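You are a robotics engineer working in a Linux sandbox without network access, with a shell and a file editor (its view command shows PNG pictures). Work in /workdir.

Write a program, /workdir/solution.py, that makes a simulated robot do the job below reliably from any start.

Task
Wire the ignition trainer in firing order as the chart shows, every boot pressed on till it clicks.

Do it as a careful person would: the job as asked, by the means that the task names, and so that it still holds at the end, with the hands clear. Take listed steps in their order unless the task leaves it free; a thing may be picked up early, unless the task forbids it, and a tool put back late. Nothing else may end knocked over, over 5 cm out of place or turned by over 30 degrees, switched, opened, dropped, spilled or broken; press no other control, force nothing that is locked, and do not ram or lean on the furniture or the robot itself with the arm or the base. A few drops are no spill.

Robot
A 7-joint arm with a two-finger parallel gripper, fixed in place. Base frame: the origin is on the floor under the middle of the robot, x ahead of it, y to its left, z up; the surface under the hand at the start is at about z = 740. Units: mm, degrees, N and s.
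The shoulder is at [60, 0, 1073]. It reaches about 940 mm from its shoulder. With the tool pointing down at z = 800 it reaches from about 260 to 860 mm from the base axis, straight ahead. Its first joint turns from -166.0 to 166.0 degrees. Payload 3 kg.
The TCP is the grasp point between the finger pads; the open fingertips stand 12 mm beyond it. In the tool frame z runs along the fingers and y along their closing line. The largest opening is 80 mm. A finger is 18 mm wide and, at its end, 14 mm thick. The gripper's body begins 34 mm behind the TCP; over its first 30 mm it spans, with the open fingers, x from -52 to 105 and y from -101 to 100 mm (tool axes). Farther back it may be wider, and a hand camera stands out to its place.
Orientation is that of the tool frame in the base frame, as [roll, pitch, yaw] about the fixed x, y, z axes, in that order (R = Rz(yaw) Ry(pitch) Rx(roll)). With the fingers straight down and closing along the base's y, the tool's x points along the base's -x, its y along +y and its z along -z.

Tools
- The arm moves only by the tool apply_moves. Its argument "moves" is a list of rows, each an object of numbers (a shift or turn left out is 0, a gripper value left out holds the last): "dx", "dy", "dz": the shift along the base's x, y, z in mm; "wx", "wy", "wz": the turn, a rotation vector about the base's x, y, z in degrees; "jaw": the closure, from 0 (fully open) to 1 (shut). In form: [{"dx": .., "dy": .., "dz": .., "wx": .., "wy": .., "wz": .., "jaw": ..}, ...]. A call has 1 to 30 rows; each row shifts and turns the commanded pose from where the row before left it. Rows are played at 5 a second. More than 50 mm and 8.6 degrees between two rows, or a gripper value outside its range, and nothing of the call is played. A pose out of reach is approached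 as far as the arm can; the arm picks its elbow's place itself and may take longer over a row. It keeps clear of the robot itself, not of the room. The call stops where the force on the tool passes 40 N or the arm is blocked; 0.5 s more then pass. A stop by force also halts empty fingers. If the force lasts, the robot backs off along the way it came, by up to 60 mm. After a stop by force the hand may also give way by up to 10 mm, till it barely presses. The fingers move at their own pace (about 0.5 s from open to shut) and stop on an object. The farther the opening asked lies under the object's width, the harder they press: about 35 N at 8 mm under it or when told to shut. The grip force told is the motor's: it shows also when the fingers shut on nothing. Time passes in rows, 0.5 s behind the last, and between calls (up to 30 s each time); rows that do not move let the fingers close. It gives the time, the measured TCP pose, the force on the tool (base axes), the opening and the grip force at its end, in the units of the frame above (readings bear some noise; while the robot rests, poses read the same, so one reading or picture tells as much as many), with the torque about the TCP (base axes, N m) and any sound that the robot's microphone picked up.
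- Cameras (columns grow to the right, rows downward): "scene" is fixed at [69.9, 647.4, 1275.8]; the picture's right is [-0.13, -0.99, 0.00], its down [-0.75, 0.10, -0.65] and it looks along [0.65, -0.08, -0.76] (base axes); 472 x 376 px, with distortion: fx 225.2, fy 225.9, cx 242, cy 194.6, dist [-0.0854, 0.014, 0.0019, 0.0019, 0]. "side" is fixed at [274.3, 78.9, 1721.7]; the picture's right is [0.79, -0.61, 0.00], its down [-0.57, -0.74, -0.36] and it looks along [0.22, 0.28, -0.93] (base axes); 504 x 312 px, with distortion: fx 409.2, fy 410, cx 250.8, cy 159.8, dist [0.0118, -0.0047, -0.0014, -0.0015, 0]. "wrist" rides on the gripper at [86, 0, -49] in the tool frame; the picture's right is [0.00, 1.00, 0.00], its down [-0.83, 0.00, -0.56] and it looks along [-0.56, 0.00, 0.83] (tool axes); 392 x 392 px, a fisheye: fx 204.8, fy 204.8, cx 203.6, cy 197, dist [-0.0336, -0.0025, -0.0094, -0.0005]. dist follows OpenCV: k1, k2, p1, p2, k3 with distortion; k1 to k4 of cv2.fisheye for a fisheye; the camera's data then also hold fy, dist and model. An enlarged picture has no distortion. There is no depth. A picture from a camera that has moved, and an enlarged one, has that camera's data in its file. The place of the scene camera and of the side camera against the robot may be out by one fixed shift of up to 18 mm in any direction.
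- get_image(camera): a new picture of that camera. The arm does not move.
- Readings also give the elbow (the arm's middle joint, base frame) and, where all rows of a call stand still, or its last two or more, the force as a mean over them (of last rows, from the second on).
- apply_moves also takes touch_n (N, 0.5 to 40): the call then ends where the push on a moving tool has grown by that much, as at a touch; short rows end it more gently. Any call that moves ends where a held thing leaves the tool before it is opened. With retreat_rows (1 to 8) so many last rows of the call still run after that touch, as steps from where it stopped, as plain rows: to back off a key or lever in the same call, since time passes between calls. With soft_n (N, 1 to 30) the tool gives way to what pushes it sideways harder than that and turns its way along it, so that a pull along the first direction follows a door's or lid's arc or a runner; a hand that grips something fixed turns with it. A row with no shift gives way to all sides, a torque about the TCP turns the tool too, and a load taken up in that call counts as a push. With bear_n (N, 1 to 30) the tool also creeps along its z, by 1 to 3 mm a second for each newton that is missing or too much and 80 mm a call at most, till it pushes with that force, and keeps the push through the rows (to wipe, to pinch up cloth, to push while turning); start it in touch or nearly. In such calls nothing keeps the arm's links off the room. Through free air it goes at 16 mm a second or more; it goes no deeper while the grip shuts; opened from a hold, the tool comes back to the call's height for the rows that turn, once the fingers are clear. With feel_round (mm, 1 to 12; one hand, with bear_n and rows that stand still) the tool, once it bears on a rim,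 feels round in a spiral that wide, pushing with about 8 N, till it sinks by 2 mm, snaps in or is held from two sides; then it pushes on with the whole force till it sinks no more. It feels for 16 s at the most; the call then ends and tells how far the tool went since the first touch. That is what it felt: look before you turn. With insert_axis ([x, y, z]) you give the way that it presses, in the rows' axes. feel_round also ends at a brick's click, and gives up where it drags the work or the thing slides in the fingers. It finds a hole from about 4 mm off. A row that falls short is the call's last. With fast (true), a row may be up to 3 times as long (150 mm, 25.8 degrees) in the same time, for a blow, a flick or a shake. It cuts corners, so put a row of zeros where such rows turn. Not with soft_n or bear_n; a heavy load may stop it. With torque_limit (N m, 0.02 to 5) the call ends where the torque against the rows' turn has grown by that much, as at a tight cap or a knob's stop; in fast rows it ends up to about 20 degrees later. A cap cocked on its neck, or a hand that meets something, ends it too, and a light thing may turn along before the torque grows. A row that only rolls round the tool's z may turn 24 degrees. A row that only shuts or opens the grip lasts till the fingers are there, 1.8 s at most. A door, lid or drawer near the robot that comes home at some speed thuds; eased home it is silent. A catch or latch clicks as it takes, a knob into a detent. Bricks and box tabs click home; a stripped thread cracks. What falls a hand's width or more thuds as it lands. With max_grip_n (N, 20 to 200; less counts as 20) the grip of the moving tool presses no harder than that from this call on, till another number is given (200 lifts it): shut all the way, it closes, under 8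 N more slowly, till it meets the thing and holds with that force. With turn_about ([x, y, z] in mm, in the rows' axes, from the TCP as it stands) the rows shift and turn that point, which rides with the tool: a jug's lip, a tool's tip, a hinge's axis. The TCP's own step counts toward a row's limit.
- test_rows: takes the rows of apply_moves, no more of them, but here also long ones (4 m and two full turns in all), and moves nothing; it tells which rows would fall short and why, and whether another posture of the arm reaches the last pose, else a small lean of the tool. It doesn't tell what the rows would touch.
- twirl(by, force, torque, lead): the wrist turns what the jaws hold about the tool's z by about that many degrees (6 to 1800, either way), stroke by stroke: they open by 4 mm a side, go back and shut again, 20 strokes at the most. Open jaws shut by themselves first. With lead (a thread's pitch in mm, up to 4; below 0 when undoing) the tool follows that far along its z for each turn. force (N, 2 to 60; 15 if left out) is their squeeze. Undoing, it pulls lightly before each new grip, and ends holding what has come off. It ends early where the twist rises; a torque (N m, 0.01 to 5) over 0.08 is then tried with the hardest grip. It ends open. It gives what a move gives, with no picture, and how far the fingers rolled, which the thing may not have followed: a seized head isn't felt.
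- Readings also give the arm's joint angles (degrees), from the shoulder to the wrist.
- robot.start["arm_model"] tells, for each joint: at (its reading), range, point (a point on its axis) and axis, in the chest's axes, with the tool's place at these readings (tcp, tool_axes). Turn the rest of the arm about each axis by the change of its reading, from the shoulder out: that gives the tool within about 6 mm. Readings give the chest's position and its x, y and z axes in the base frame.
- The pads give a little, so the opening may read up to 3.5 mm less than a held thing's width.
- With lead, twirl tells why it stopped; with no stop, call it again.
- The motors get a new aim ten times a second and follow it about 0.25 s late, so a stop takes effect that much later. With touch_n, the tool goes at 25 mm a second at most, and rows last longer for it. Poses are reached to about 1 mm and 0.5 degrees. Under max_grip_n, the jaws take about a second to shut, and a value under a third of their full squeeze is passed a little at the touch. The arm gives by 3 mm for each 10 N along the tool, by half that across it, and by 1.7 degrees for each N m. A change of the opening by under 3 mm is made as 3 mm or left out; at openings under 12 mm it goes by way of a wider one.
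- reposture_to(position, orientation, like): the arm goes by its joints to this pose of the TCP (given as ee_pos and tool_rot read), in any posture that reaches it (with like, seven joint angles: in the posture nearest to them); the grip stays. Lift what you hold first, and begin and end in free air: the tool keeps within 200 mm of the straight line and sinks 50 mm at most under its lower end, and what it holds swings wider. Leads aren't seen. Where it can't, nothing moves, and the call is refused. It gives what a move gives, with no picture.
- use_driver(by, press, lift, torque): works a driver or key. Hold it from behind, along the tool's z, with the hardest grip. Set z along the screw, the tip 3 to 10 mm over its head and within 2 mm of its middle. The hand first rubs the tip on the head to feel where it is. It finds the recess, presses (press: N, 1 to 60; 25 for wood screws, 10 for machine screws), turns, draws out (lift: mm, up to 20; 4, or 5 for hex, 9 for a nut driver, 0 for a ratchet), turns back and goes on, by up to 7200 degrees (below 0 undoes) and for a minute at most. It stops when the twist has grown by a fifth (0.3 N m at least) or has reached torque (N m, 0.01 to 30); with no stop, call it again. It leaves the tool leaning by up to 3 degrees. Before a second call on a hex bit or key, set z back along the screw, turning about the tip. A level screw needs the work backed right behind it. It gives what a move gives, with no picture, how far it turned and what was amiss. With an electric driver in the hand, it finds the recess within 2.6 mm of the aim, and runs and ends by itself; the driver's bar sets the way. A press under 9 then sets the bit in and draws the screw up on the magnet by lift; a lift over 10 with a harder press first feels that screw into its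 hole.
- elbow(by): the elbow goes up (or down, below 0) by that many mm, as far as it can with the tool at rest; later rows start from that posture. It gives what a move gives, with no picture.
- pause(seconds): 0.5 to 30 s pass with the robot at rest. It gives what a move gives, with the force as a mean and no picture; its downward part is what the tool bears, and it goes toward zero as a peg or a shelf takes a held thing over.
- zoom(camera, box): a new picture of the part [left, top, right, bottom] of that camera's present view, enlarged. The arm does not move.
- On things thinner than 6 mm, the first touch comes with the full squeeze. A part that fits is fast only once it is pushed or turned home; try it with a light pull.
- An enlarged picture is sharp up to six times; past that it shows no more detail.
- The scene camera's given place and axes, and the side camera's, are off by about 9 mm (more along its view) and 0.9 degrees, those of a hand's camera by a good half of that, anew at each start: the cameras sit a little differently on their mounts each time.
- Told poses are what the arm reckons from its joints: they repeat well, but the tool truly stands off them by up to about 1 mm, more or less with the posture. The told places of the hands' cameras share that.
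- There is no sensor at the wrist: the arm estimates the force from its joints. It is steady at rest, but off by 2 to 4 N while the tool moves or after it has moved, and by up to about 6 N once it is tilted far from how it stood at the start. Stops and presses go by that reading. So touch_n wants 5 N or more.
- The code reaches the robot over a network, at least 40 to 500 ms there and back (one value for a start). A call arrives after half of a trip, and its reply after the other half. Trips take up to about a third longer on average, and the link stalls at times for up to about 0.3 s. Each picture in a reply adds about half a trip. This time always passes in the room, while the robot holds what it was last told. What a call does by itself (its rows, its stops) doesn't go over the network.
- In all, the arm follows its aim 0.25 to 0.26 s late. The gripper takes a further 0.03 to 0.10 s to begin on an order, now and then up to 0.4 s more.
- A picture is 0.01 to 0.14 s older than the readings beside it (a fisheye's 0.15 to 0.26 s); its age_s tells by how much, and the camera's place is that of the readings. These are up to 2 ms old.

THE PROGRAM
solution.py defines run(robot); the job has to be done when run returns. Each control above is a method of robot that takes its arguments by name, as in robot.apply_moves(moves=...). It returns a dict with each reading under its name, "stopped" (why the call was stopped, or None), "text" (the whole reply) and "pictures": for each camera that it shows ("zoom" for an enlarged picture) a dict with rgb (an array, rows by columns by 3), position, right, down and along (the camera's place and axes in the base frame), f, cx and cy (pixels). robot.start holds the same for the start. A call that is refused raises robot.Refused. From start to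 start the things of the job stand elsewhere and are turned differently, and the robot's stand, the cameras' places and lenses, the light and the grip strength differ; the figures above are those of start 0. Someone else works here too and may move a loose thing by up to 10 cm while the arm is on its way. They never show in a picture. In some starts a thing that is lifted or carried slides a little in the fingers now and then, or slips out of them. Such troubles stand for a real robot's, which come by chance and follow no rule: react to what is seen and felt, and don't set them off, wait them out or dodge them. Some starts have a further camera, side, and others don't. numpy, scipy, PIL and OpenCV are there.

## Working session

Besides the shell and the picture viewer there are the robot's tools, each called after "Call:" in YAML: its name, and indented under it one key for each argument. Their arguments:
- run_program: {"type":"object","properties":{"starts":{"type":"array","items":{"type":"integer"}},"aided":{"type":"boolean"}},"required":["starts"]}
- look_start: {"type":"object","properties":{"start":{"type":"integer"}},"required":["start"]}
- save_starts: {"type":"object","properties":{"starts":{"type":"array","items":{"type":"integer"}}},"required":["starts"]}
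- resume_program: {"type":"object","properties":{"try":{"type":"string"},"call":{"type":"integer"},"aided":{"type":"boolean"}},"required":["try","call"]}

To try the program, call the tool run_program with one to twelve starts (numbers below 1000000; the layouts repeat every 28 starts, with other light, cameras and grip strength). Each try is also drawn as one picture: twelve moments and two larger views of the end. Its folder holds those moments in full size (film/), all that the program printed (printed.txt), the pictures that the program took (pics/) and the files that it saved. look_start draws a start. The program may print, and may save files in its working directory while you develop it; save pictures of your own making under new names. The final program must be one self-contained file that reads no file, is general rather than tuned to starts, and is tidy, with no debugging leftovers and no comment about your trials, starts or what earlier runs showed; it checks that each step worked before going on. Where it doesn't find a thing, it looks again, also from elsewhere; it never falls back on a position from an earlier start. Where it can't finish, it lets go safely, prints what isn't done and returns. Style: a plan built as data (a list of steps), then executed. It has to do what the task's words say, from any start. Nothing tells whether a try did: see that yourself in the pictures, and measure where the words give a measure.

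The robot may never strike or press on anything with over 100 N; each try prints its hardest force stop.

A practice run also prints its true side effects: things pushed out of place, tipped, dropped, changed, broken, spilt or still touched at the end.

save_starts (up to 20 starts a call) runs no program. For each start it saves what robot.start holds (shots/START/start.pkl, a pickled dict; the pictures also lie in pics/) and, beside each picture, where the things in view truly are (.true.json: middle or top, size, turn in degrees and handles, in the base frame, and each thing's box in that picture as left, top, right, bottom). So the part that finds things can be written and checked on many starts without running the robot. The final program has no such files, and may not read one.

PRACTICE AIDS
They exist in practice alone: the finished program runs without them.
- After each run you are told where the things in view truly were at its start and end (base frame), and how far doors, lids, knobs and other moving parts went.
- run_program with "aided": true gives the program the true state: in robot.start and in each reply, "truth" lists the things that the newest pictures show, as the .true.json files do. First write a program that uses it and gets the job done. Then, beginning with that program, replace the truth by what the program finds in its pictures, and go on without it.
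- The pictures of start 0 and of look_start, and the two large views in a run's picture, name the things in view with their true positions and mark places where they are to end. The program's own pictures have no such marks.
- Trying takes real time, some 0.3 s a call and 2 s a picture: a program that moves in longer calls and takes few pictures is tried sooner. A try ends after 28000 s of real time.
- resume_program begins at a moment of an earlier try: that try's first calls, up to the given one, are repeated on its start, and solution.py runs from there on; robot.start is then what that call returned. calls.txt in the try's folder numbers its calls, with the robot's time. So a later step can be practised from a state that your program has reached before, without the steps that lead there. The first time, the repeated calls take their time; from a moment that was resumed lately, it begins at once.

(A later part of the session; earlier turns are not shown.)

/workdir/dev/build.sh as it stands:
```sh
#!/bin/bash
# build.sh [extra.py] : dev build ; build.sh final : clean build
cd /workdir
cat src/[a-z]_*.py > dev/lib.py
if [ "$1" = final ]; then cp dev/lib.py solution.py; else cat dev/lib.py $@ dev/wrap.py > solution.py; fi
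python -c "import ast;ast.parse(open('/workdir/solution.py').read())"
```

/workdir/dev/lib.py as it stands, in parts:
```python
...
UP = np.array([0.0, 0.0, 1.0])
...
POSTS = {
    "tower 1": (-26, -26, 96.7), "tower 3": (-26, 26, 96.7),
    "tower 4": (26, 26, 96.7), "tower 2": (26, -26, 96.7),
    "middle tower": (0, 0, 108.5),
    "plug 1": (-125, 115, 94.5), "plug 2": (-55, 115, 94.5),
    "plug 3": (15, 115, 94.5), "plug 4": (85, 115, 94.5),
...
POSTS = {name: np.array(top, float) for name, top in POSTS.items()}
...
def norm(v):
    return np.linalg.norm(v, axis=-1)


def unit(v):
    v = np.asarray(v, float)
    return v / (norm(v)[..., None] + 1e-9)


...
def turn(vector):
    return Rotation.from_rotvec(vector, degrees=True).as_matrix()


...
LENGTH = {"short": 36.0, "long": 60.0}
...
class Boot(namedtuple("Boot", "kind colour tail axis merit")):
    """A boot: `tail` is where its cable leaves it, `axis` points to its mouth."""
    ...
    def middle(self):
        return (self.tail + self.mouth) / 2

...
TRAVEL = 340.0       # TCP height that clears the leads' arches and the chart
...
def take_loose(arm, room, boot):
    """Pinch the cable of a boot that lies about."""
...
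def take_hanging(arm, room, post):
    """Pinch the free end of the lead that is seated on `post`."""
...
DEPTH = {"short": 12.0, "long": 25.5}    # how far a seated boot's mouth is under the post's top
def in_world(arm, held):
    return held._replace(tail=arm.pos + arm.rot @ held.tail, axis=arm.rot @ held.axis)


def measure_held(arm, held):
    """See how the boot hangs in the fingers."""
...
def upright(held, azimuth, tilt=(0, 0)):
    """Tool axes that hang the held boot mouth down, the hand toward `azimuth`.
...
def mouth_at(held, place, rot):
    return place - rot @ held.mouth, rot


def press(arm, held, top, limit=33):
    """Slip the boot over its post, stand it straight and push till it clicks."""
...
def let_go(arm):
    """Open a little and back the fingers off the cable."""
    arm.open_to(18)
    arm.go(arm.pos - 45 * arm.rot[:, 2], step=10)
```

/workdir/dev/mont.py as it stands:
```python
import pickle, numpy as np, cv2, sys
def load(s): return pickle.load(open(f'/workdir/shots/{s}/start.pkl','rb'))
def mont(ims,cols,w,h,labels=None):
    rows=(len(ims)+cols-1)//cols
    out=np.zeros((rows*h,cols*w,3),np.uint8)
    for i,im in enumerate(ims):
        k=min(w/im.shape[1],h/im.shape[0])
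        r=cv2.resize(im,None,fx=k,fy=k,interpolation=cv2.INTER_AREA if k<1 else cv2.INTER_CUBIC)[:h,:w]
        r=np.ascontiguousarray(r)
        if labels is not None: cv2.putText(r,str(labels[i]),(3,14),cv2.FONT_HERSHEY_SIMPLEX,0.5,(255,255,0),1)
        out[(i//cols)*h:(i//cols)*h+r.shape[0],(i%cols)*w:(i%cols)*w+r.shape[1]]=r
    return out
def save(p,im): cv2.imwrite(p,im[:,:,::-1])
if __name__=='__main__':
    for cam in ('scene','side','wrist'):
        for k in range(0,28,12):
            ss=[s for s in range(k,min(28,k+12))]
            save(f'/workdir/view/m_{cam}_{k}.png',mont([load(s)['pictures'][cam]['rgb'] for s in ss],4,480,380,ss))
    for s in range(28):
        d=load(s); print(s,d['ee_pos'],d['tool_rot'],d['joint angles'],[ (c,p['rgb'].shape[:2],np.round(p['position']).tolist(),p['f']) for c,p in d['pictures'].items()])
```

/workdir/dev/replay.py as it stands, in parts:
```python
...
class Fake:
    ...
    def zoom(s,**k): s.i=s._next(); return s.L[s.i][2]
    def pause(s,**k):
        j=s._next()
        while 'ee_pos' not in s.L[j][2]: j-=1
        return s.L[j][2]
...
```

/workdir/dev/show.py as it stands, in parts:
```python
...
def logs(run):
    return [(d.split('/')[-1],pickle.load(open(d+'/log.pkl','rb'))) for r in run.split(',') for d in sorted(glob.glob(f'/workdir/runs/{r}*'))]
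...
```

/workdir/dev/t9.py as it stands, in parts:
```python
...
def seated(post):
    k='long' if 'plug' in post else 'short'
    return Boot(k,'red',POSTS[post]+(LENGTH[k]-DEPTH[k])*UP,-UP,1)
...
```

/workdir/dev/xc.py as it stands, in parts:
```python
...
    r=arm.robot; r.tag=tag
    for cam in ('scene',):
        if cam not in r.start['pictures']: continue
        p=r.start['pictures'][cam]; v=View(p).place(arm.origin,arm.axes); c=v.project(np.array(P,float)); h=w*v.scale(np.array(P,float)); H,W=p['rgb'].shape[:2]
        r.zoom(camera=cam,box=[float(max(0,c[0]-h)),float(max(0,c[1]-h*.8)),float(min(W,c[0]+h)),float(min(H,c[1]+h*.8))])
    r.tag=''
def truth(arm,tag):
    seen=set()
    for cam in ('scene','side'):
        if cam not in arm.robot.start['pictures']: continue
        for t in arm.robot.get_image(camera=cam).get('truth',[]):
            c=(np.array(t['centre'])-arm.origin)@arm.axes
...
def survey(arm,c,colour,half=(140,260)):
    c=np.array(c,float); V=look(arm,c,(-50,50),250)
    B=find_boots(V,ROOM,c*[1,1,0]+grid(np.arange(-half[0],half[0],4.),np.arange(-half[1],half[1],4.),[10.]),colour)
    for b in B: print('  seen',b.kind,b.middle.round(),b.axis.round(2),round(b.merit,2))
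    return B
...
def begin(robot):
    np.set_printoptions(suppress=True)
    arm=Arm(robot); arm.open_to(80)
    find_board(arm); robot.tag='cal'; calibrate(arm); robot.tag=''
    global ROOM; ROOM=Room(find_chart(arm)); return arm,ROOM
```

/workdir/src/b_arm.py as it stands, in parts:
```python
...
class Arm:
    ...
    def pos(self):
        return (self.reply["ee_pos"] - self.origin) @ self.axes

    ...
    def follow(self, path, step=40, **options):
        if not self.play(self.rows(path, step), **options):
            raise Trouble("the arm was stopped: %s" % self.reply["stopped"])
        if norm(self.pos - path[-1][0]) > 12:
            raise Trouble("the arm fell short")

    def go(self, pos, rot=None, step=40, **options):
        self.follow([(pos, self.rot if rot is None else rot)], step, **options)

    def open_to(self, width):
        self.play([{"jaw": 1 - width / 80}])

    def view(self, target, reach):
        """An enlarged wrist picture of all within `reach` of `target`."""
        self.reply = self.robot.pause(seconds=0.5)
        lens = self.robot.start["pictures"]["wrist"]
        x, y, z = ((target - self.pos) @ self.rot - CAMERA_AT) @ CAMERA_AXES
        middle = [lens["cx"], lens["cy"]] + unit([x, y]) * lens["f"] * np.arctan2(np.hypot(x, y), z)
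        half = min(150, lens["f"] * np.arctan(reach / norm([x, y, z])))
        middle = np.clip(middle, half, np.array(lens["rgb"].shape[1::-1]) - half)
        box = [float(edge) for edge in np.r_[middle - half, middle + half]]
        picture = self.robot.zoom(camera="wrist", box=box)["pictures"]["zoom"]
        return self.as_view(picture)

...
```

```bash
cd /workdir; cat src/e_cable.py src/f_room.py src/g_hand.py src/h_seat.py
```

```text
# ---------------------------------------------------------------- following cables

LEAD_LENGTH = 348.0     # a red lead's cable, from tail to tail
STRIDE = 4.0            # a traced cable is a row of points this far apart


def cable_layer(view, colour, near):
    """How much each pixel looks like the middle of a cable about as far away as `near`."""
    r, g, b = np.moveaxis(view.smooth, 2, 0)
    excess = r - np.maximum(g, b) if colour == "red" else b - np.maximum(r, g)
    radius = CABLE_RADIUS * view.scale(near)
    disc = cv2.getStructuringElement(cv2.MORPH_ELLIPSE, (2 * int(2.2 * radius) + 1,) * 2)
    narrow = cv2.morphologyEx(excess, cv2.MORPH_TOPHAT, disc) / np.maximum(excess, 20)
    return cv2.GaussianBlur(view.cable[colour] * ramp(narrow, 0.05, 0.35), (0, 0), 0.6 * radius)


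def trace(views, boot, length=LEAD_LENGTH, width=400):
    """Follow the cable out of a boot by beam search: points along it, and how well each shows."""
    layers = [cable_layer(view, boot.colour, boot.tail) for view in views]
    ring = np.vstack([[0, 0, 0], 0.08 * heading(np.arange(0, 360, 60)), 0.19 * heading(np.arange(0, 360, 40))])

    def showing(points):
        return np.mean([view.sample(layer, points, 0.4) for view, layer in zip(views, layers)], 0)

    starts = boot.tail + grid(*[[-1.5, 0, 1.5]] * 3)
    paths, ways, totals = starts[:, None], np.tile(-boot.axis, (len(starts), 1)), np.zeros(len(starts))
    for _ in range(round(length / STRIDE)):
        first = unit(np.cross(ways, [0.43, 0.76, 0.49]))[:, None]
        second = np.cross(ways[:, None], first)
        ways = unit(ways[:, None] + ring[:, :1] * first + ring[:, 1:2] * second)
        points = paths[:, -1:] + STRIDE * ways
        totals = (totals[:, None] + showing(points) - 4 * dot(ring, ring) - (points[..., 2] < 1)).ravel()
        points, ways = points.reshape(-1, 3), ways.reshape(-1, 3)
        order = np.argsort(-totals)
        cells = np.round(np.c_[points, 8 * ways][order]).astype(np.int64) @ 1009 ** np.arange(6)
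        keep = order[np.sort(np.unique(cells, return_index=True)[1])[:width]]
        paths = np.concatenate([paths[keep // len(ring)], points[keep, None]], 1)
        ways, totals = ways[keep], totals[keep]
    return paths[0], showing(paths[0])


# ---------------------------------------------------------------- room for the hand

# The hand and its half-open fingers, as boxes in the tool's frame.
HAND = np.array([[(-18, 18), (-100, 100), (-60, -35)], [(-23, 23), (-100, 100), (-105, -75)],
                 [(-52, -28), (-13, 13), (-84, -46)], [(79, 103), (-15, 15), (-70, -39)],
                 [(30, 75), (-8, 8), (-92, -72)], [(-42, 42), (-42, 42), (-240, -115)]], float)
FINGERS = np.array([[(-9, 9), (-26, 26), (-12, 12)], [(-10, 10), (-37, 37), (-30, -23)]], float)


def skin(boxes, pitch):
    """Points over the faces of boxes."""
    faces = []
    for box in boxes:
        points = grid(*[np.linspace(low, high, int((high - low) / pitch) + 2) for low, high in box])
        faces.append(points[np.any((points == box[:, 0]) | (points == box[:, 1]), 1)])
    return np.vstack(faces)


HAND_SKIN, FINGER_SKIN = skin(HAND, 14), skin(FINGERS, 9)

# Upright cylinders (x, y, radius, top) and boxes (x, y, half length, half depth, top).
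CYLINDERS = ([(0, 0, 53, 72), (-125, 10, 30, 84), (-125, 10, 11, 120)]
             + [(x, y, 9, z) for x, y, z in TOWERS]
             + [(x, y, r, z) for name, (x, y, _) in POSTS.items() if "plug" in name
                for r, z in ((12, 68), (6, 95))])
BOXES = [(0, 0, 2000, 2000, 0), (-20, 45, 160, 100, 6), (-20, 115, 140, 27, 48), (65, 0, 13, 20, 55)]


class Room:
    """The things on the table: the trainer, the chart, seated boots and their cables."""

    def __init__(self, chart):
        self.chart, self.seated, self.cables = chart, {}, {}

    def clearance(self, points):
        x, y, z = np.moveaxis(points, -1, 0)
        boots = [(*boot.tail[:2], 11, boot.tail[2] + 5) for boot in self.seated.values()]
        gaps = [np.maximum(np.hypot(x - a, y - b) - r, z - top) for a, b, r, top in CYLINDERS + boots]
        gaps += [np.max([abs(x - a) - long, abs(y - b) - deep, z - top], 0)
                 for a, b, long, deep, top in BOXES]
        if self.chart is not None:
            across, back, _ = np.moveaxis((points - self.chart * [1, 1, 0]) @ turn(UP * self.chart[2]), -1, 0)
            front = (z - CHART_SLOPE * back) / np.hypot(1, CHART_SLOPE)
            gaps.append(np.max([abs(across) - CHART_WIDTH / 2, front, z - CHART_HEIGHT], 0) - 6)
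        return np.min(gaps, 0)

    def hand_gap(self, places, rot, parts=HAND_SKIN):
        """The least clearance of the hand with the TCP at any of these places."""
        return self.clearance(np.reshape(places, (-1, 1, 3)) + parts @ rot.T).min()


def cable_gap(cable, places, rot):
    """The least clearance between a cable and the hand at any of these places."""
    boxes = np.r_[HAND, FINGERS]
    local = ((cable - np.reshape(places, (-1, 1, 3))) @ rot).reshape(-1, 1, 3)
    gaps = np.max(abs(local - boxes.mean(2)) - np.ptp(boxes, axis=2) / 2, 2)
    return gaps.min(initial=100) - CABLE_RADIUS


# ---------------------------------------------------------------- taking a boot by its cable

TRAVEL = 340.0       # TCP height that clears the leads' arches and the chart
PINCH = 16.0         # the cable is best pinched this far behind the boot
STANDOFF = 45.0
OPENING = 26.0

Grasp = namedtuple("Grasp", "pos rot side reach slant")


def travel(arm, pos, rot):
    """Go over the top of everything to a pose."""
    height = max(TRAVEL, pos[2])
    path = [(arm.pos * [1, 1, 0] + max(height, arm.pos[2]) * UP, arm.rot)] if arm.pos[2] < height - 20 else []
    arm.follow(path + [(pos * [1, 1, 0] + height * UP, rot), (pos, rot)])


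def pinches(cable, wanted, firmness):
    """All ways to pinch a cable, which starts at a boot's tail, with what each costs.

    The fingers come from `side`, slanted toward the boot. They may be skewed against the
    cable, which then yields to them. `firmness` weighs the wish to come from `wanted`.
    """
    for index in range(round(PINCH / STRIDE), min(len(cable) - 2, 28), 2):
        tangent = unit(cable[index - 2] - cable[index + 2])
        first = unit(wanted - dot(wanted, tangent) * tangent)
        for roll in range(-120, 121, 10):
            side = turn(tangent * roll) @ first
            for skew in (0, -12, 12, -24, 24, -36, 36):
                axis = turn(side * skew) @ tangent
                for slant in (45, 52, 38):
                    sine, cosine = np.sin(np.radians(slant)), np.cos(np.radians(slant))
                    x, z = sine * axis + cosine * side, cosine * axis - sine * side
                    cost = firmness * abs(roll) + skew ** 2 / 40 + 2 * abs(slant - 45) + 0.8 * index * STRIDE
                    if z[2] < -0.3:
                        yield cost, Grasp(cable[index], np.c_[x, np.cross(z, x), z], side, index * STRIDE, slant)


def choose_grasp(arm, room, cable, wanted, firmness):
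    """The cheapest pinch that the arm reaches and that leaves the hand room."""
    others = np.vstack([np.zeros((0, 3)), *room.cables.values()])
    best, least = None, np.inf
    for cost, grasp in sorted(pinches(cable, wanted, firmness), key=lambda option: option[0]):
        if cost > least:
            break
        shallow = np.clip(0.7 - room.hand_gap(grasp.pos, grasp.rot, FINGER_SKIN), 1, None)
        grasp = grasp._replace(pos=grasp.pos + shallow * grasp.side)
        if shallow > 8 or room.hand_gap(grasp.pos, grasp.rot) < 3:
            continue
        ready = grasp.pos + STANDOFF * grasp.side
        way = [grasp.pos, (grasp.pos + ready) / 2] + [ready + rise * UP for rise in (0, 25, 50, 100, 150)]
        gap = min(room.hand_gap(way, grasp.rot), room.hand_gap(way[1:], grasp.rot, FINGER_SKIN))
        own = cable_gap(cable[round(grasp.reach / STRIDE) + 20:], way, grasp.rot)
        cost += 4 * max(0, 11 - gap) + 3 * max(0, 6 - own) + max(0, 6 - cable_gap(others, way, grasp.rot))
        if gap > 3 and cost < least and arm.posture(grasp.pos, grasp.rot)[1] > 8:
            best, least = grasp, cost
            info = round(gap), round(own)
    if best is None:
        raise Trouble("there is no room to pinch the cable")
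    print("  grasp", best.pos.round(), "side", best.side.round(2), "y", best.rot[:, 1].round(2), best.reach, best.slant, info, round(least))
    return best


def holding(arm):
    return 3 < arm.opening < 9


def pinch(arm, boot, grasp):
    """Go in from the standoff and close; returns the boot as expected in the tool's frame."""
    arm.go(grasp.pos + 8 * grasp.side, grasp.rot, step=15)
    arm.play(arm.rows([(grasp.pos, grasp.rot)], 3), touch_n=9)
    arm.open_to(0)
    print("  pinched", arm.opening, (arm.pos - grasp.pos).round(1), arm.force.round(1))
    if not holding(arm):
        raise Trouble("the fingers did not close on one cable")
    axis = turn([0, grasp.slant, 0]) @ UP
    return boot._replace(tail=grasp.reach * axis, axis=axis)


def stub(boot):
    """The first stretch of a boot's cable."""
    if boot.lying:
        boot = boot._replace(tail=np.r_[boot.tail[:2], RADIUS[boot.kind]], axis=unit(boot.axis * [1, 1, 0]))
    return boot.tail - np.outer(np.arange(9) * STRIDE, boot.axis)


def look_closely(arm, room, boot, grasp):
    """See the boot anew from both sides of the place where the hand waits."""
    ready, views = grasp.pos + STANDOFF * grasp.side, []
    for way in (-1, 1):
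        places = [ready + way * shift * grasp.rot[:, 1] for shift in (30, 20, 10)]
        clear = [place for place in places if room.hand_gap(place, grasp.rot, np.r_[HAND_SKIN, FINGER_SKIN]) > 5]
        arm.go((clear + [ready])[0], grasp.rot)
        views.append(arm.view(boot.middle, 60))
    around = np.arange(-45, 46, 3.0)
    found = [other for other in find_boots(views, room, boot.middle + grid(around, around, around), boot.colour)
             if other.kind == boot.kind and norm(other.middle - boot.middle) < 45]
    if not found:
        raise Trouble("the %s boot is not where it was seen" % boot.kind)
    return min(found, key=lambda other: norm(other.middle - boot.middle))


def take_loose(arm, room, boot):
    """Pinch the cable of a boot that lies about."""
    arm.open_to(OPENING)
    grasp = choose_grasp(arm, room, stub(boot), UP, 1)
    travel(arm, grasp.pos + STANDOFF * grasp.side, grasp.rot)
    for _ in range(4):
        before, boot = boot, look_closely(arm, room, boot, grasp)
        print("  close", boot.middle.round(1), boot.axis.round(2), round(boot.merit, 2))
        grasp = choose_grasp(arm, room, stub(boot), UP, 1)
        arm.go(grasp.pos + STANDOFF * grasp.side, grasp.rot, step=20)
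        if norm(boot.tail - before.tail) < 8 and angle(boot.axis, before.axis) < 15:
            break
    return pinch(arm, boot, grasp)


def view_arch(arm, room, boot):
    """Pictures of the cable that stands over a seated boot, from three sides."""
    arm.open_to(80)
    middle, views = boot.tail + [15, -45, 10], []
    for azimuth in (395, 360, 325):
        rot = tool_axes(azimuth, 12)
        pos = arm.aim(middle, 290, rot)
        if arm.posture(pos, rot)[1] > 5:
            arm.go(pos, rot)
            views.append(arm.view(middle, 145))
    return views


def take_hanging(arm, room, post):
    """Pinch the free end of the lead that is seated on `post`."""
    views = view_arch(arm, room, room.seated[post])
    cable, showing = trace(views, room.seated[post])
    print("  arch", cable[-1].round(), round(azimuth_of(cable[50] - cable[0]) % 360), showing.mean().round(2), showing[-6:].round(1))
    cable = cable[::-1]
    boot = Boot("short", "red", cable[0], unit(cable[0] - cable[3]), 0)
    grasp = choose_grasp(arm, room, cable, heading(0), 0.25)
    arm.open_to(OPENING)
    travel(arm, grasp.pos + STANDOFF * grasp.side, grasp.rot)
    return pinch(arm, boot, grasp)


# ---------------------------------------------------------------- seating a boot

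ENGAGE = {"short": 4.0, "long": 9.0}     # how far a boot slips on before it resists
DEPTH = {"short": 12.0, "long": 25.5}    # how far a seated boot's mouth is under the post's top


def in_world(arm, held):
    return held._replace(tail=arm.pos + arm.rot @ held.tail, axis=arm.rot @ held.axis)


def measure_held(arm, held):
    """See how the boot hangs in the fingers."""
    if not holding(arm):
        raise Trouble("the cable slipped out")
    boot, reach = in_world(arm, held), norm(held.tail)
    view = arm.view(boot.middle, 45 + reach / 5)
    swings, lengths = np.arange(-24, 25, 4.0), np.arange(-12, 25, 3.0)
    tries = grid(swings, swings[3:-3], lengths)
    axes = turn(tries[:, :2] @ [arm.rot[:, 1], np.cross(boot.axis, arm.rot[:, 1])]) @ boot.axis
    middles = boot.middle + (reach + LENGTH[boot.kind] / 2) * (axes - boot.axis) + tries[:, 2:] * axes
    best = np.argmax(boot_score([view], boot)(middles, axes) - 0.002 * norm(tries))
    boot = boot._replace(tail=middles[best] - axes[best] * LENGTH[boot.kind] / 2, axis=axes[best])
    boot = match_edges([view], match_shape([view], boot))
    held = boot._replace(tail=(boot.tail - arm.pos) @ arm.rot, axis=boot.axis @ arm.rot)
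    print("  held", held.tail.round(1), held.mouth.round(1), held.axis.round(2), round(held.merit, 2))
    return held


def upright(held, azimuth, tilt=(0, 0)):
    """Tool axes that hang the held boot mouth down, the hand toward `azimuth`.

    `tilt` leans the cable to the hand's front side and toward the hand; a lead that hangs
    in the fingers turns like a weathervane to where its cable leans.
    """
    rot = tool_axes(azimuth, 45)
    lean = turn(tilt[0] * heading(azimuth) + tilt[1] * heading(azimuth + 90))
    return lean @ turn(swing(rot @ held.axis, -UP)) @ rot


def mouth_at(held, place, rot):
    return place - rot @ held.mouth, rot


def press(arm, held, top, limit=33):
    """Slip the boot over its post, stand it straight and push till it clicks."""
    boot, start = in_world(arm, held), arm.pos
    engaged = top - ENGAGE[held.kind] * UP - boot.mouth
    asked = engaged + (boot.mouth - boot.tail) * [1, 1, 0] - 2 * UP
    arm.play(arm.rows([(start + engaged, arm.rot), (start + asked, arm.rot)], 2.5) + [{}] * 2)
    while True:
        depth = top[2] - in_world(arm, held).mouth[2]
        print("   ", round(depth, 1), arm.force.round(1), arm.opening, arm.reply.get("heard", ""))
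        clicked = "snap" in str(arm.reply.get("heard"))
        if clicked or arm.reply["stopped"] or arm.force[2] > limit or depth > DEPTH[held.kind] + 10:
            break
        step = -(3.0 if arm.force[2] < 22 else 1.5) * UP
        arm.play([arm.row(step / 2)] * 2 + [{}] * 2)
        asked = asked + step
    if not arm.reply["stopped"]:
        arm.play([arm.row((arm.pos - start - asked) * UP / 2)] * 2)
    return clicked


def let_go(arm):
    """Open a little and back the fingers off the cable."""
    arm.open_to(18)
    arm.go(arm.pos - 45 * arm.rot[:, 2], step=10)
```

```bash
cd /workdir; cat dev/xc.py dev/x5.py dev/wrap.py dev/show.py dev/tail.py dev/replay.py dev/t9.py
```

```text
SC=None
def shot(arm,tag,P=(-20,30,140),w=200):
    r=arm.robot; r.tag=tag
    for cam in ('scene',):
        if cam not in r.start['pictures']: continue
        p=r.start['pictures'][cam]; v=View(p).place(arm.origin,arm.axes); c=v.project(np.array(P,float)); h=w*v.scale(np.array(P,float)); H,W=p['rgb'].shape[:2]
        r.zoom(camera=cam,box=[float(max(0,c[0]-h)),float(max(0,c[1]-h*.8)),float(min(W,c[0]+h)),float(min(H,c[1]+h*.8))])
    r.tag=''
def truth(arm,tag):
    seen=set()
    for cam in ('scene','side'):
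        if cam not in arm.robot.start['pictures']: continue
        for t in arm.robot.get_image(camera=cam).get('truth',[]):
            c=(np.array(t['centre'])-arm.origin)@arm.axes
            if tuple(t['centre']) in seen or 'boot' not in t['name'] or c[2]<13: continue
            seen.add(tuple(t['centre'])); print('   T',tag,t['name'],c.round().tolist(),t.get('tilt',''))
def look(arm,c,azs,reach):
    V=[]; home=azimuth_of(-arm.origin@arm.axes-c)
    for az in azs:
        rot=tool_axes(home+az); pos=arm.aim(c,(370-c[2])/0.828,rot)
        if arm.posture(pos,rot)[1]>5: travel(arm,pos,rot); V.append(arm.view(c,reach))
    return V
def survey(arm,c,colour,half=(140,260)):
    c=np.array(c,float); V=look(arm,c,(-50,50),250)
    B=find_boots(V,ROOM,c*[1,1,0]+grid(np.arange(-half[0],half[0],4.),np.arange(-half[1],half[1],4.),[10.]),colour)
    for b in B: print('  seen',b.kind,b.middle.round(),b.axis.round(2),round(b.merit,2))
    return B
def around(arm,c,colour):
    c=np.array(c,float); arm.robot.tag='around'; V=look(arm,c,(-60,20,100),140); arm.robot.tag=''
    B=find_boots(V,ROOM,c*[1,1,0]+grid(np.arange(-130,130,4.),np.arange(-130,130,4.),np.arange(10,150,4.)),colour)
    for b in B: print('  seen',b.kind,b.middle.round(),b.axis.round(2),round(b.merit,2))
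    return B
def begin(robot):
    np.set_printoptions(suppress=True)
    arm=Arm(robot); arm.open_to(80)
    find_board(arm); robot.tag='cal'; calibrate(arm); robot.tag=''
    global ROOM; ROOM=Room(find_chart(arm)); return arm,ROOM
def mark(room,post,held):
    room.seated[post]=Boot(held.kind,held.colour,POSTS[post]+(LENGTH[held.kind]-DEPTH[held.kind])*UP,-UP,1)
def first(arm,room,area,post,az,tilt):
    B=survey(arm,area,'red'); b=min([b for b in B if b.kind=='long'],key=lambda b:b.middle[1])
    held=take_loose(arm,room,b); arm.go(arm.pos+300*UP,step=25); top=POSTS[post]
    rot=upright(held,az,tilt)
    arm.follow([(np.r_[arm.pos[0],20,390],upright(held,az)),(np.r_[top[:2],390],rot),mouth_at(held,top+100*UP,rot)],step=25)
    arm.robot.pause(seconds=1.5); held=measure_held(arm,held)
    arm.follow([mouth_at(held,top+12*UP,rot)],step=8); held=measure_held(arm,held); shot(arm,'hover')
    arm.follow([mouth_at(held,top+3*UP,rot)],step=3)
    print(post,press(arm,held,top)); mark(room,post,held); let_go(arm); arm.go(arm.pos*[1,1,0]+TRAVEL*UP); shot(arm,'done '+post); truth(arm,post)
def second(arm,room,plug,post,az):
    arm.robot.tag='arch'; held=take_hanging(arm,room,plug); arm.robot.tag=''; top=POSTS[post]; shot(arm,'pinched')
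    m=in_world(arm,held).mouth; rot=upright(held,az)
    arm.follow([(arm.pos+(140-m[2])*UP,arm.rot),mouth_at(held,np.r_[top[:2],140],rot)],step=15)
    arm.robot.tag='held'; held=measure_held(arm,held); rot=upright(held,az)
    arm.follow([mouth_at(held,top+12*UP,rot)],step=8); held=measure_held(arm,held); arm.robot.tag=''; shot(arm,'hover')
    arm.follow([mouth_at(held,top+3*UP,rot)],step=3)
    print(post,press(arm,held,top)); shot(arm,'pressed'); mark(room,post,held); let_go(arm); arm.go(arm.pos*[1,1,0]+TRAVEL*UP); shot(arm,'done '+post); truth(arm,post)
def run(robot):
    arm,room=begin(robot)
    first(arm,room,(-280,50,0),'plug 1',375,(9,9))
    second(arm,room,'plug 1','tower 1',360)
    first(arm,room,(-280,50,0),'plug 2',375,(9,7))
    second(arm,room,'plug 2','tower 2',360)
# ---- dev wrapper
import pickle, traceback, time
class _Log:
    def __init__(s,robot): s._r=robot; s.start=robot.start; s.Refused=robot.Refused; s.log=[('start',{},robot.start,'')]; s.tag=''
    def __getattr__(s,n):
        f=getattr(s._r,n)
        def call(**k):
            r=f(**k); s.log.append((n,k,r,s.tag)); return r
        return call
_run=run
def run(robot):
    global LOG
    LOG=_Log(robot); t0=time.process_time()
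    try: _run(LOG)
    except Exception: traceback.print_exc(file=__import__('sys').stdout)
    finally:
        print('cpu',round(time.process_time()-t0),'calls',len(LOG.log))
        pickle.dump(LOG.log,open('log.pkl','wb'))
from mont import *
import sys,re,glob
def logs(run):
    return [(d.split('/')[-1],pickle.load(open(d+'/log.pkl','rb'))) for r in run.split(',') for d in sorted(glob.glob(f'/workdir/runs/{r}*'))]
def pics(run,pat='.'):
    return [(f'{n[:3]}.{i} {t}',r['pictures']['zoom']['rgb']) for n,L in logs(run) for i,(c,k,r,t) in enumerate(L) if c=='zoom' and re.search(pat,f'{i} {t} {k["camera"]}')]
if __name__=='__main__':
    run=sys.argv[1]; pat=sys.argv[2] if len(sys.argv)>2 else '.'; cols=int(sys.argv[3]) if len(sys.argv)>3 else 4; w=int(sys.argv[4]) if len(sys.argv)>4 else 400
    P=pics(run,pat); print(len(P))
    if len(sys.argv)>5: P=eval('P['+sys.argv[5]+']')
    save('/workdir/view/a.png',mont([p[1] for p in P],cols,w,w,[p[0] for p in P]))
from show import *
n,L=logs(sys.argv[1])[0]
a=int(sys.argv[2]); b=int(sys.argv[3]) if len(sys.argv)>3 else None
for i,(c,k,r,t) in list(enumerate(L))[a:b]:
    if c=='apply_moves': print(i,len(k['moves']),{x:round(sum(m.get(x,0) for m in k['moves'])) for x in ('dx','dy','dz','wx','wy','wz')},r['t'],r['ee_pos'],r['tool_rot'],np.round(r['joint angles']).astype(int).tolist(),r['ft_force'],r['grip_width'],r['stopped'] or '',r.get('heard',''),[x for x in r if x not in('stopped','text','t','ee_pos','tool_rot','ft_force','wrist_torque','grip_width','grasp_force','joint angles','elbow','chest position','chest axes','truth','pictures','mean force','heard')])
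    else: print(i,c,t)
from show import *
import lib; from lib import *
np.set_printoptions(suppress=True,linewidth=200,precision=2)
class Fake:
    """replays a log, call by call"""
    class Refused(Exception): pass
    def __init__(s,L): s.L=L; s.i=0; s.start=L[0][2]
    def _next(s):
        j=s.i+1
        while s.L[j][0]!='zoom': j+=1
        return j
    def zoom(s,**k): s.i=s._next(); return s.L[s.i][2]
    def pause(s,**k):
        j=s._next()
        while 'ee_pos' not in s.L[j][2]: j-=1
        return s.L[j][2]
Arm.follow=lambda *a,**k:None
def views(L,arm,pat='.'):
    out=[]; last=L[0][2]
    for i,(c,k,r,t) in enumerate(L):
        if 'ee_pos' in r: last=r
        if c=='zoom' and k['camera']=='wrist' and re.search(pat,f'{i} {t}'):
            arm.reply=last; v=arm.as_view(r['pictures']['zoom']); v.i=i; v.hand=(arm.pos,arm.rot,arm.opening); out.append(v)
    return out
def setup(L):
    import io,contextlib
    arm=Arm(Fake(L))
    with contextlib.redirect_stdout(io.StringIO()): find_board(arm); calibrate(arm)
    return arm
def u8(im): return np.clip(im,0,255).astype(np.uint8)
def draw(v,boots,k=1):
    im=cv2.resize(u8(v.rgb*1.3),None,fx=k,fy=k,interpolation=cv2.INTER_CUBIC)
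    for b in boots:
        P,_=outline(b.kind,b.tail[None],b.axis[None],v.at)
        for p in v.project(P[0]): cv2.circle(im,tuple((((p+.5)*k-.5)*16).astype(int)),16,(0,255,0) if b.kind=='short' else (0,255,255),-1,shift=4)
    return im
def tr(n):
    import json
    return [t for t in json.load(open(f'/workdir/shots/{int(n.split("start")[1])%28}/pics/000_scene.true.json'))['things'] if 'boot' in t['name']]
from replay import *
import io,contextlib,time
n,L=logs('022')[0]; arm=setup(L); V=views(L,arm,'arch')
def seated(post):
    k='long' if 'plug' in post else 'short'
    return Boot(k,'red',POSTS[post]+(LENGTH[k]-DEPTH[k])*UP,-UP,1)
P,s=trace(V,seated('plug 1')); U=(P-P[0])@turn(UP*azimuth_of(P[50]-P[0])); np.save('U.npy',U)
for plug,done in (('plug 1',[]),('plug 2',['plug 1','tower 1']),('plug 3',['plug 1','tower 1','plug 2','tower 2']),('plug 4',['plug 1','tower 1','plug 2','tower 2','plug 3','tower 3','middle tower'])):
    room=Room(np.array([8,228,-2.])); room.seated={p:seated(p) for p in done+[plug]}; print(plug)
    for d in (240,270,285,300,315,330,345,20):
        c=(seated(plug).tail+U@turn(-UP*d))[::-1]; print(d,round(room.clearance(c[:40]).min()),end=''); t0=time.time()
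        try: choose_grasp(arm,room,c,heading(0),0.25)
        except Trouble as e: print(e)
```

View /workdir/start0/pics/000_side.png

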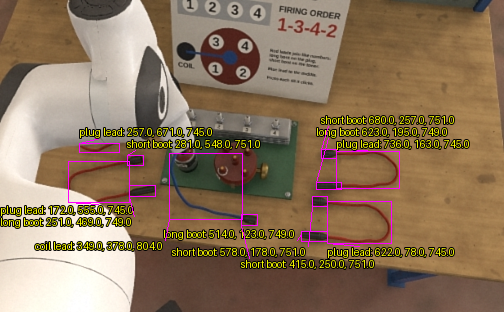

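```bash
cd /workdir; ls runs/024_start0 runs/024_start0/film; cat runs/024_start0/printed.txt | head -80; cd dev; python show.py 024 'hover|pinched|pressed|done|arch|held' 4 400
```

```text
runs/024_start0:
calls.txt
film
film.png
log.pkl
pics
printed.txt
solution.py

runs/024_start0/film:
00_0s.png
01_11s.png
02_28s.png
03_43s.png
04_63s.png
05_75s.png
06_93s.png
07_104s.png
08_120s.png
09_134s.png
10_154s.png
11_165s.png
board [420. 450.   6.] 464.29018332873204 371.0607221656208 314.11833936233523 0.42247291847511576
calibrated 24 0.45772546096965594 [ 3.2  -2.05 -2.96 -0.4   0.21  0.19] [464.8 366.6 740. ] -44.98843905729813
chart [  8. 228.  -2.] 0.7545805478924498
  seen short [-289.  148.    9.] [0.91 0.41 0.05] 0.69
  seen long [-246.   75.    7.] [0.91 0.41 0.02] 0.69
  seen long [-225.  -80.    8.] [0.95 0.32 0.03] 0.68
  seen short [-259.   -3.   10.] [0.95 0.28 0.11] 0.66
  grasp [-268.  -94.   16.] side [0. 0. 1.] y [ 0.32 -0.95 -0.  ] 16.0 45 (11, 96) 13
  close [-224.1  -79.5    8.5] [ 0.95  0.32 -0.  ] 0.6
  grasp [-268.  -94.   16.] side [0. 0. 1.] y [ 0.32 -0.95 -0.  ] 16.0 45 (11, 96) 13
  pinched 5.4 [-0.2  0.   0.1] [ 0.2 -0.6  2.3]
  held [ 4.7  0.1 17.7] [54.6 -1.7 50.9] [ 0.83 -0.03  0.55] 0.73
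  held [ 6.4  0.1 16.2] [53.9 -1.7 52.7] [ 0.79 -0.03  0.61] 0.73
    10.8 [ 2.4 -4.2  2.6] 5.4 
    13.2 [ 2.8 -3.4  5.2] 5.4 
    15.1 [ 2.5 -3.3  9. ] 5.4 
    17.4 [ 1.8 -3.  10.2] 5.4 
    19.3 [ 1.5 -2.6 12.6] 5.4 
    20.5 [ 1.5 -2.2 15.4] 5.4 
    22.0 [ 1.3 -2.3 18.8] 5.4 
    23.1 [ 1.3 -2.3 22.8] 5.4 
    25.9 [ 1.  -2.  21.7] 5.4 
    28.2 [ 1.5 -1.6 21.3] 5.4 snap
plug 1 True
   T plug 1 long boot [-125.0, 114.0, 99.0] 1
   T plug 1 short boot [-122.0, 56.0, 43.0] 19
  arch [-123.   49.   63.] 273 0.9 [0.8 0.8 0.8 0.8 0.8 0.8]
  grasp [-115.   18.  145.] side [ 1.   -0.03  0.07] y [ 0.01 -0.81 -0.59] 88.0 45 (9, 6) 81
  pinched 5.7 [ 2.  -1.9 -2.2] [ 5.9 -2.8  3.2]
  held [49.  -6.6 71.9] [ 69.8 -10.9 101. ] [ 0.58 -0.12  0.81] 0.62
  held [50.8 -7.  60.3] [ 69.3 -13.1  90.6] [ 0.51 -0.17  0.84] 0.45
    5.9 [ 1.7 -0.2  5.7] 5.4 
    9.1 [1.  0.4 5.7] 5.4 
    12.1 [0.2 0.4 5.4] 5.4 
    15.5 [0.1 0.4 4.6] 5.7 
    18.1 [0.2 0.3 5.5] 5.7 
    21.5 [ 0.1 -0.1  5. ] 5.7 
    24.9 [ 0.2 -0.8  4.6] 5.7 
tower 1 False
   T tower 1 long boot [-125.0, 114.0, 99.0] 1
   T tower 1 short boot [-118.0, 80.0, 85.0] 37
  seen short [-289.  148.    9.] [0.91 0.41 0.02] 0.7
  seen short [-257.   70.    7.] [0.92 0.4  0.04] 0.58
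Traceback (most recent call last):
  File "solution.py", line 1015, in run
    try: _run(LOG)
         ~~~~^^^^^
  File "solution.py", line 1000, in run
    first(arm,room,(-280,50,0),'plug 2',375,(9,7))
    ~~~~~^^^^^^^^^^^^^^^^^^^^^^^^^^^^^^^^^^^^^^^^^
  File "solution.py", line 980, in first
    B=survey(arm,area,'red'); b=min([b for b in B if b.kind=='long'],key=lambda b:b.middle[1])
                                ~~~^^^^^^^^^^^^^^^^^^^^^^^^^^^^^^^^^^^^^^^^^^^^^^^^^^^^^^^^^^^
ValueError: min() iterable argument is empty
cpu 10 calls 119
11
```

View /workdir/view/a.png

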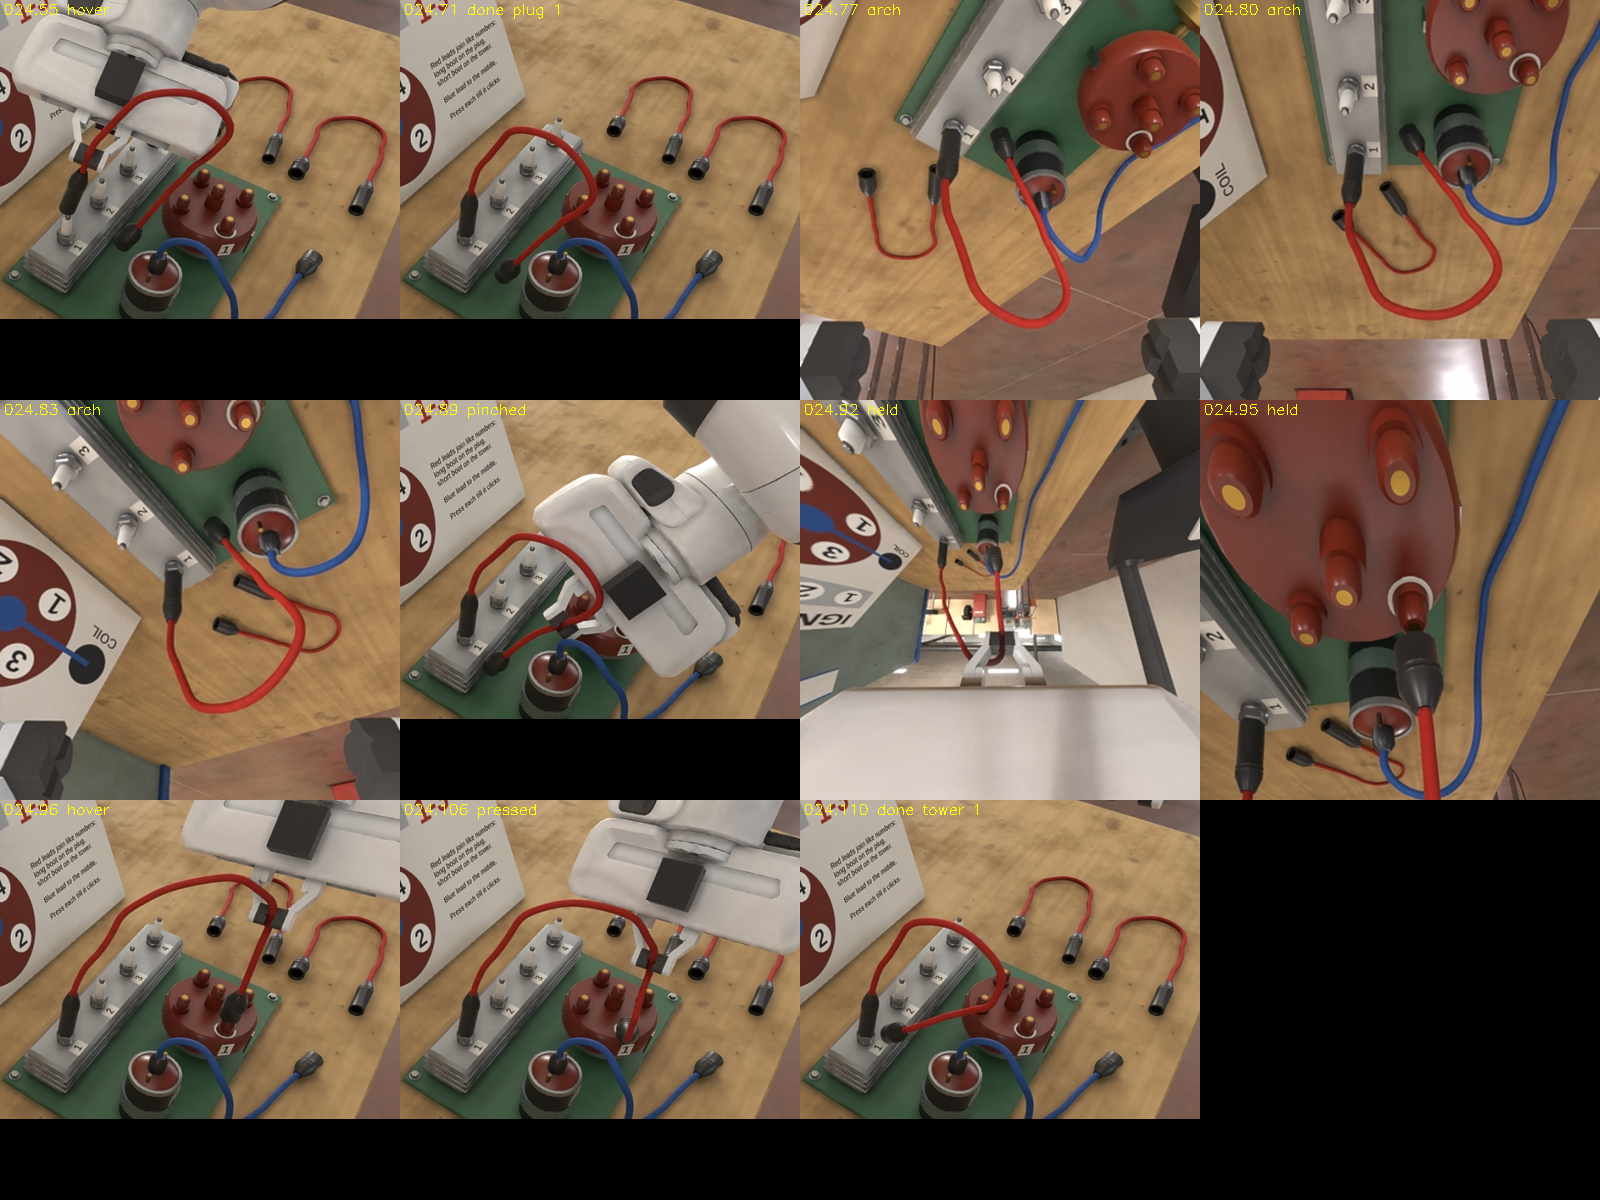

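```bash
cd /workdir/dev; cat > t10.py <<'E'
from replay import *
import json
n,L=logs('024')[0]
for i in (92,95):
    c,k,r,t=L[i]; p=r['pictures']['zoom']; print(k,p['f'],p['cx'],p['cy'],p['rgb'].shape)
print(L[0][2]['arm_model']['range'], L[0][2]['arm_model']['at'])
import pickle
for s in range(0,28):
    try: st=pickle.load(open(f'/workdir/shots/{s}/start.pkl','rb'))
    except Exception as e: print(s,e); continue
    T=json.load(open(f'/workdir/shots/{s}/pics/000_scene.true.json'))['things']
    cap=[t for t in T if 'cap' in t['name']]
    c=np.array(cap[0].get('centre',cap[0].get('top'))) if cap else np.zeros(3)
    R=turn(UP*-45)
    print(s,c.round(),'scene',((np.array(st['pictures']['scene']['position'])-c)@R).round(),round(st['pictures']['scene']['f']),st['pictures']['scene']['rgb'].shape[:2],'side' in st['pictures'] and ((np.array(st['pictures']['side']['position'])-c)@R).round())
E
python t10.py
```

```text
{'camera': 'wrist', 'box': [108.81706391442152, 0.0, 299.7732486068937, 190.95618469247214]} 91.4 195.8 195.8 (392, 392, 3)
{'camera': 'wrist', 'box': [103.76365399943747, 27.661556806050513, 277.31656161337145, 201.2144644199845]} 283.1 232.5 385.5 (392, 392, 3)
[[-164.0, 164.0], [-99.0, 99.0], [-164.0, 164.0], [6.0, 174.0], [-164.0, 164.0], [-33.0, 179.0], [-209.0, 119.0]] [55.35, -4.37, 0.46, 122.25, 0.06, 62.16, 55.78]
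0 [0. 0. 0.] scene [-408.  507. 1276.] 225 (376, 472) [ 138.  250. 1722.]
1 [0. 0. 0.] scene [-170.  733. 1270.] 222 (376, 472) [  20.  317. 1788.]
2 [0. 0. 0.] scene [-171.  739. 1269.] 211 (376, 472) [ 148.  395. 1788.]
3 [0. 0. 0.] scene [-302.  391. 1433.] 220 (376, 472) [ 113.  332. 1779.]
4 [0. 0. 0.] scene [ 618.  -55. 1440.] 217 (376, 472) [ -30.  671. 1800.]
5 [0. 0. 0.] scene [-170.  728. 1273.] 216 (376, 472) [ -61.  293. 1800.]
6 [0. 0. 0.] scene [-179.  736. 1429.] 191 (376, 472) [  25.  206. 1758.]
7 [0. 0. 0.] scene [ 496. -177. 1440.] 272 (376, 472) [  60.  639. 1796.]
8 [0. 0. 0.] scene [ 632.  -45. 1444.] 215 (376, 472) [ 313.  793. 1749.]
9 [0. 0. 0.] scene [ 496. -177. 1280.] 243 (376, 472) [  76.  285. 1776.]
10 [0. 0. 0.] scene [ 603. -281. 1443.] 258 (376, 472) [ 119.  492. 1776.]
11 [0. 0. 0.] scene [-171.  731. 1431.] 224 (376, 472) [ -21.  494. 1803.]
12 [0. 0. 0.] scene [ 502. -173. 1442.] 268 (376, 472) [ 216.  739. 2168.]
13 [0. 0. 0.] scene [-403.  500. 1278.] 214 (376, 472) [ 395.  389. 1720.]
14 [0. 0. 0.] scene [ 493. -176. 1445.] 238 (376, 472) [  52.  253. 1744.]
15 [0. 0. 0.] scene [-301.  402. 1277.] 195 (376, 472) [ 143.  347. 1777.]
16 [0. 0. 0.] scene [-172.  729. 1432.] 251 (376, 472) [-166.  252. 1726.]
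17 [0. 0. 0.] scene [ 489. -180. 1444.] 237 (376, 472) [  49.  358. 1795.]
18 [0. 0. 0.] scene [-407.  500. 1434.] 258 (376, 472) [ 320.  797. 1718.]
19 [0. 0. 0.] scene [-174.  731. 1431.] 224 (376, 472) [ 112.  248. 1780.]
20 [0. 0. 0.] scene [-290.  606. 1273.] 191 (376, 472) [-258.  435. 1783.]
21 [0. 0. 0.] scene [-167.  725. 1276.] 200 (376, 472) [ 186.  429. 1796.]
22 [0. 0. 0.] scene [-292.  609. 1431.] 241 (376, 472) [ -31.  585. 1788.]
23 [0. 0. 0.] scene [-406.  502. 1435.] 238 (376, 472) [  41.  376. 1775.]
24 [0. 0. 0.] scene [ 498. -179. 1438.] 279 (376, 472) [-142.  780. 1762.]
25 [0. 0. 0.] scene [-300.  601. 1432.] 203 (376, 472) [  86.  386. 1764.]
26 [0. 0. 0.] scene [-167.  737. 1430.] 273 (376, 472) [ 314.  429. 1761.]
27 [0. 0. 0.] scene [-168.  737. 1430.] 270 (376, 472) [ 169.  323. 1781.]
```

```bash
cd /workdir; python - <<'E'
import re
p='src/b_arm.py'; s=open(p).read()
old=s[s.index('        middle = [lens["cx"], lens["cy"]] + unit'):s.index('        picture = self.robot.zoom(camera="wrist"')]
new='''        centre, half = np.array([lens["cx"], lens["cy"]]), lens["f"] * np.arctan(reach / norm([x, y, z]))
        offset = unit([x, y]) * lens["f"] * np.arctan2(np.hypot(x, y), z)
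        size = np.array(lens["rgb"].shape[1::-1])
        box = np.r_[0, 0, size]
        if half < 150:
            # The box has to stay inside the fisheye's circle.
            shrink = min(1, (min(size) / 2 - 4) / norm(abs(offset) + half))
            box = np.clip(np.tile(centre, 2) + shrink * np.r_[offset - half, offset + half], 0, np.tile(size, 2))
        box = [float(edge) for edge in box]
'''
s=s.replace(old,new); open(p,'w').write(s)
E
cat > dev/x6.py <<'E'
def mark(room,post,held):
    room.seated[post]=Boot(held.kind,held.colour,POSTS[post]+(LENGTH[held.kind]-DEPTH[held.kind])*UP,-UP,1)
def first(arm,room,area,post,az,tilt):
    B=survey(arm,area,'red'); b=min([b for b in B if b.kind=='long'],key=lambda b:b.middle[1])
    held=take_loose(arm,room,b); arm.go(arm.pos+300*UP,step=25); top=POSTS[post]
    rot=upright(held,az,tilt)
    arm.follow([(np.r_[arm.pos[0],20,390],upright(held,az)),(np.r_[top[:2],390],rot),mouth_at(held,top+100*UP,rot)],step=25)
    arm.robot.pause(seconds=1.5); held=measure_held(arm,held)
    arm.follow([mouth_at(held,top+12*UP,rot)],step=8); held=measure_held(arm,held)
    arm.follow([mouth_at(held,top+3*UP,rot)],step=3)
    print(post,press(arm,held,top)); mark(room,post,held); let_go(arm); arm.go(arm.pos*[1,1,0]+TRAVEL*UP); truth(arm,post)
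def second(arm,room,plug,post,az):
    arm.robot.tag='arch'; held=take_hanging(arm,room,plug); arm.robot.tag=''; top=POSTS[post]; shot(arm,'pinched')
    m=in_world(arm,held).mouth; rot=upright(held,az)
    arm.follow([(arm.pos+(140-m[2])*UP,arm.rot),mouth_at(held,np.r_[top[:2],140],rot)],step=15)
    arm.robot.tag='held'; held=measure_held(arm,held); rot=upright(held,az)
    for h in (25,8):
        arm.follow([mouth_at(held,top+h*UP,rot)],step=8); arm.robot.tag='held'; held=measure_held(arm,held); print(in_world(arm,held).middle.round(1)); truth(arm,'hover')
    arm.follow([mouth_at(held,top+3*UP,rot),mouth_at(held,top-9*UP,rot)],step=3); print(arm.force); shot(arm,'hung'); truth(arm,'hung')
    arm.open_to(18); shot(arm,'loose'); truth(arm,'loose')
    arm.go(arm.pos-45*arm.rot[:,2],step=10); arm.go(arm.pos*[1,1,0]+TRAVEL*UP); shot(arm,'done '+post); truth(arm,post)
    arm.robot.pause(seconds=20); truth(arm,post)
def run(robot):
    arm,room=begin(robot)
    first(arm,room,(-280,50,0),'plug 1',375,(9,9))
    second(arm,room,'plug 1','tower 1',340)
E
dev/build.sh dev/xc.py dev/x6.py
```

```text
(no output)
```

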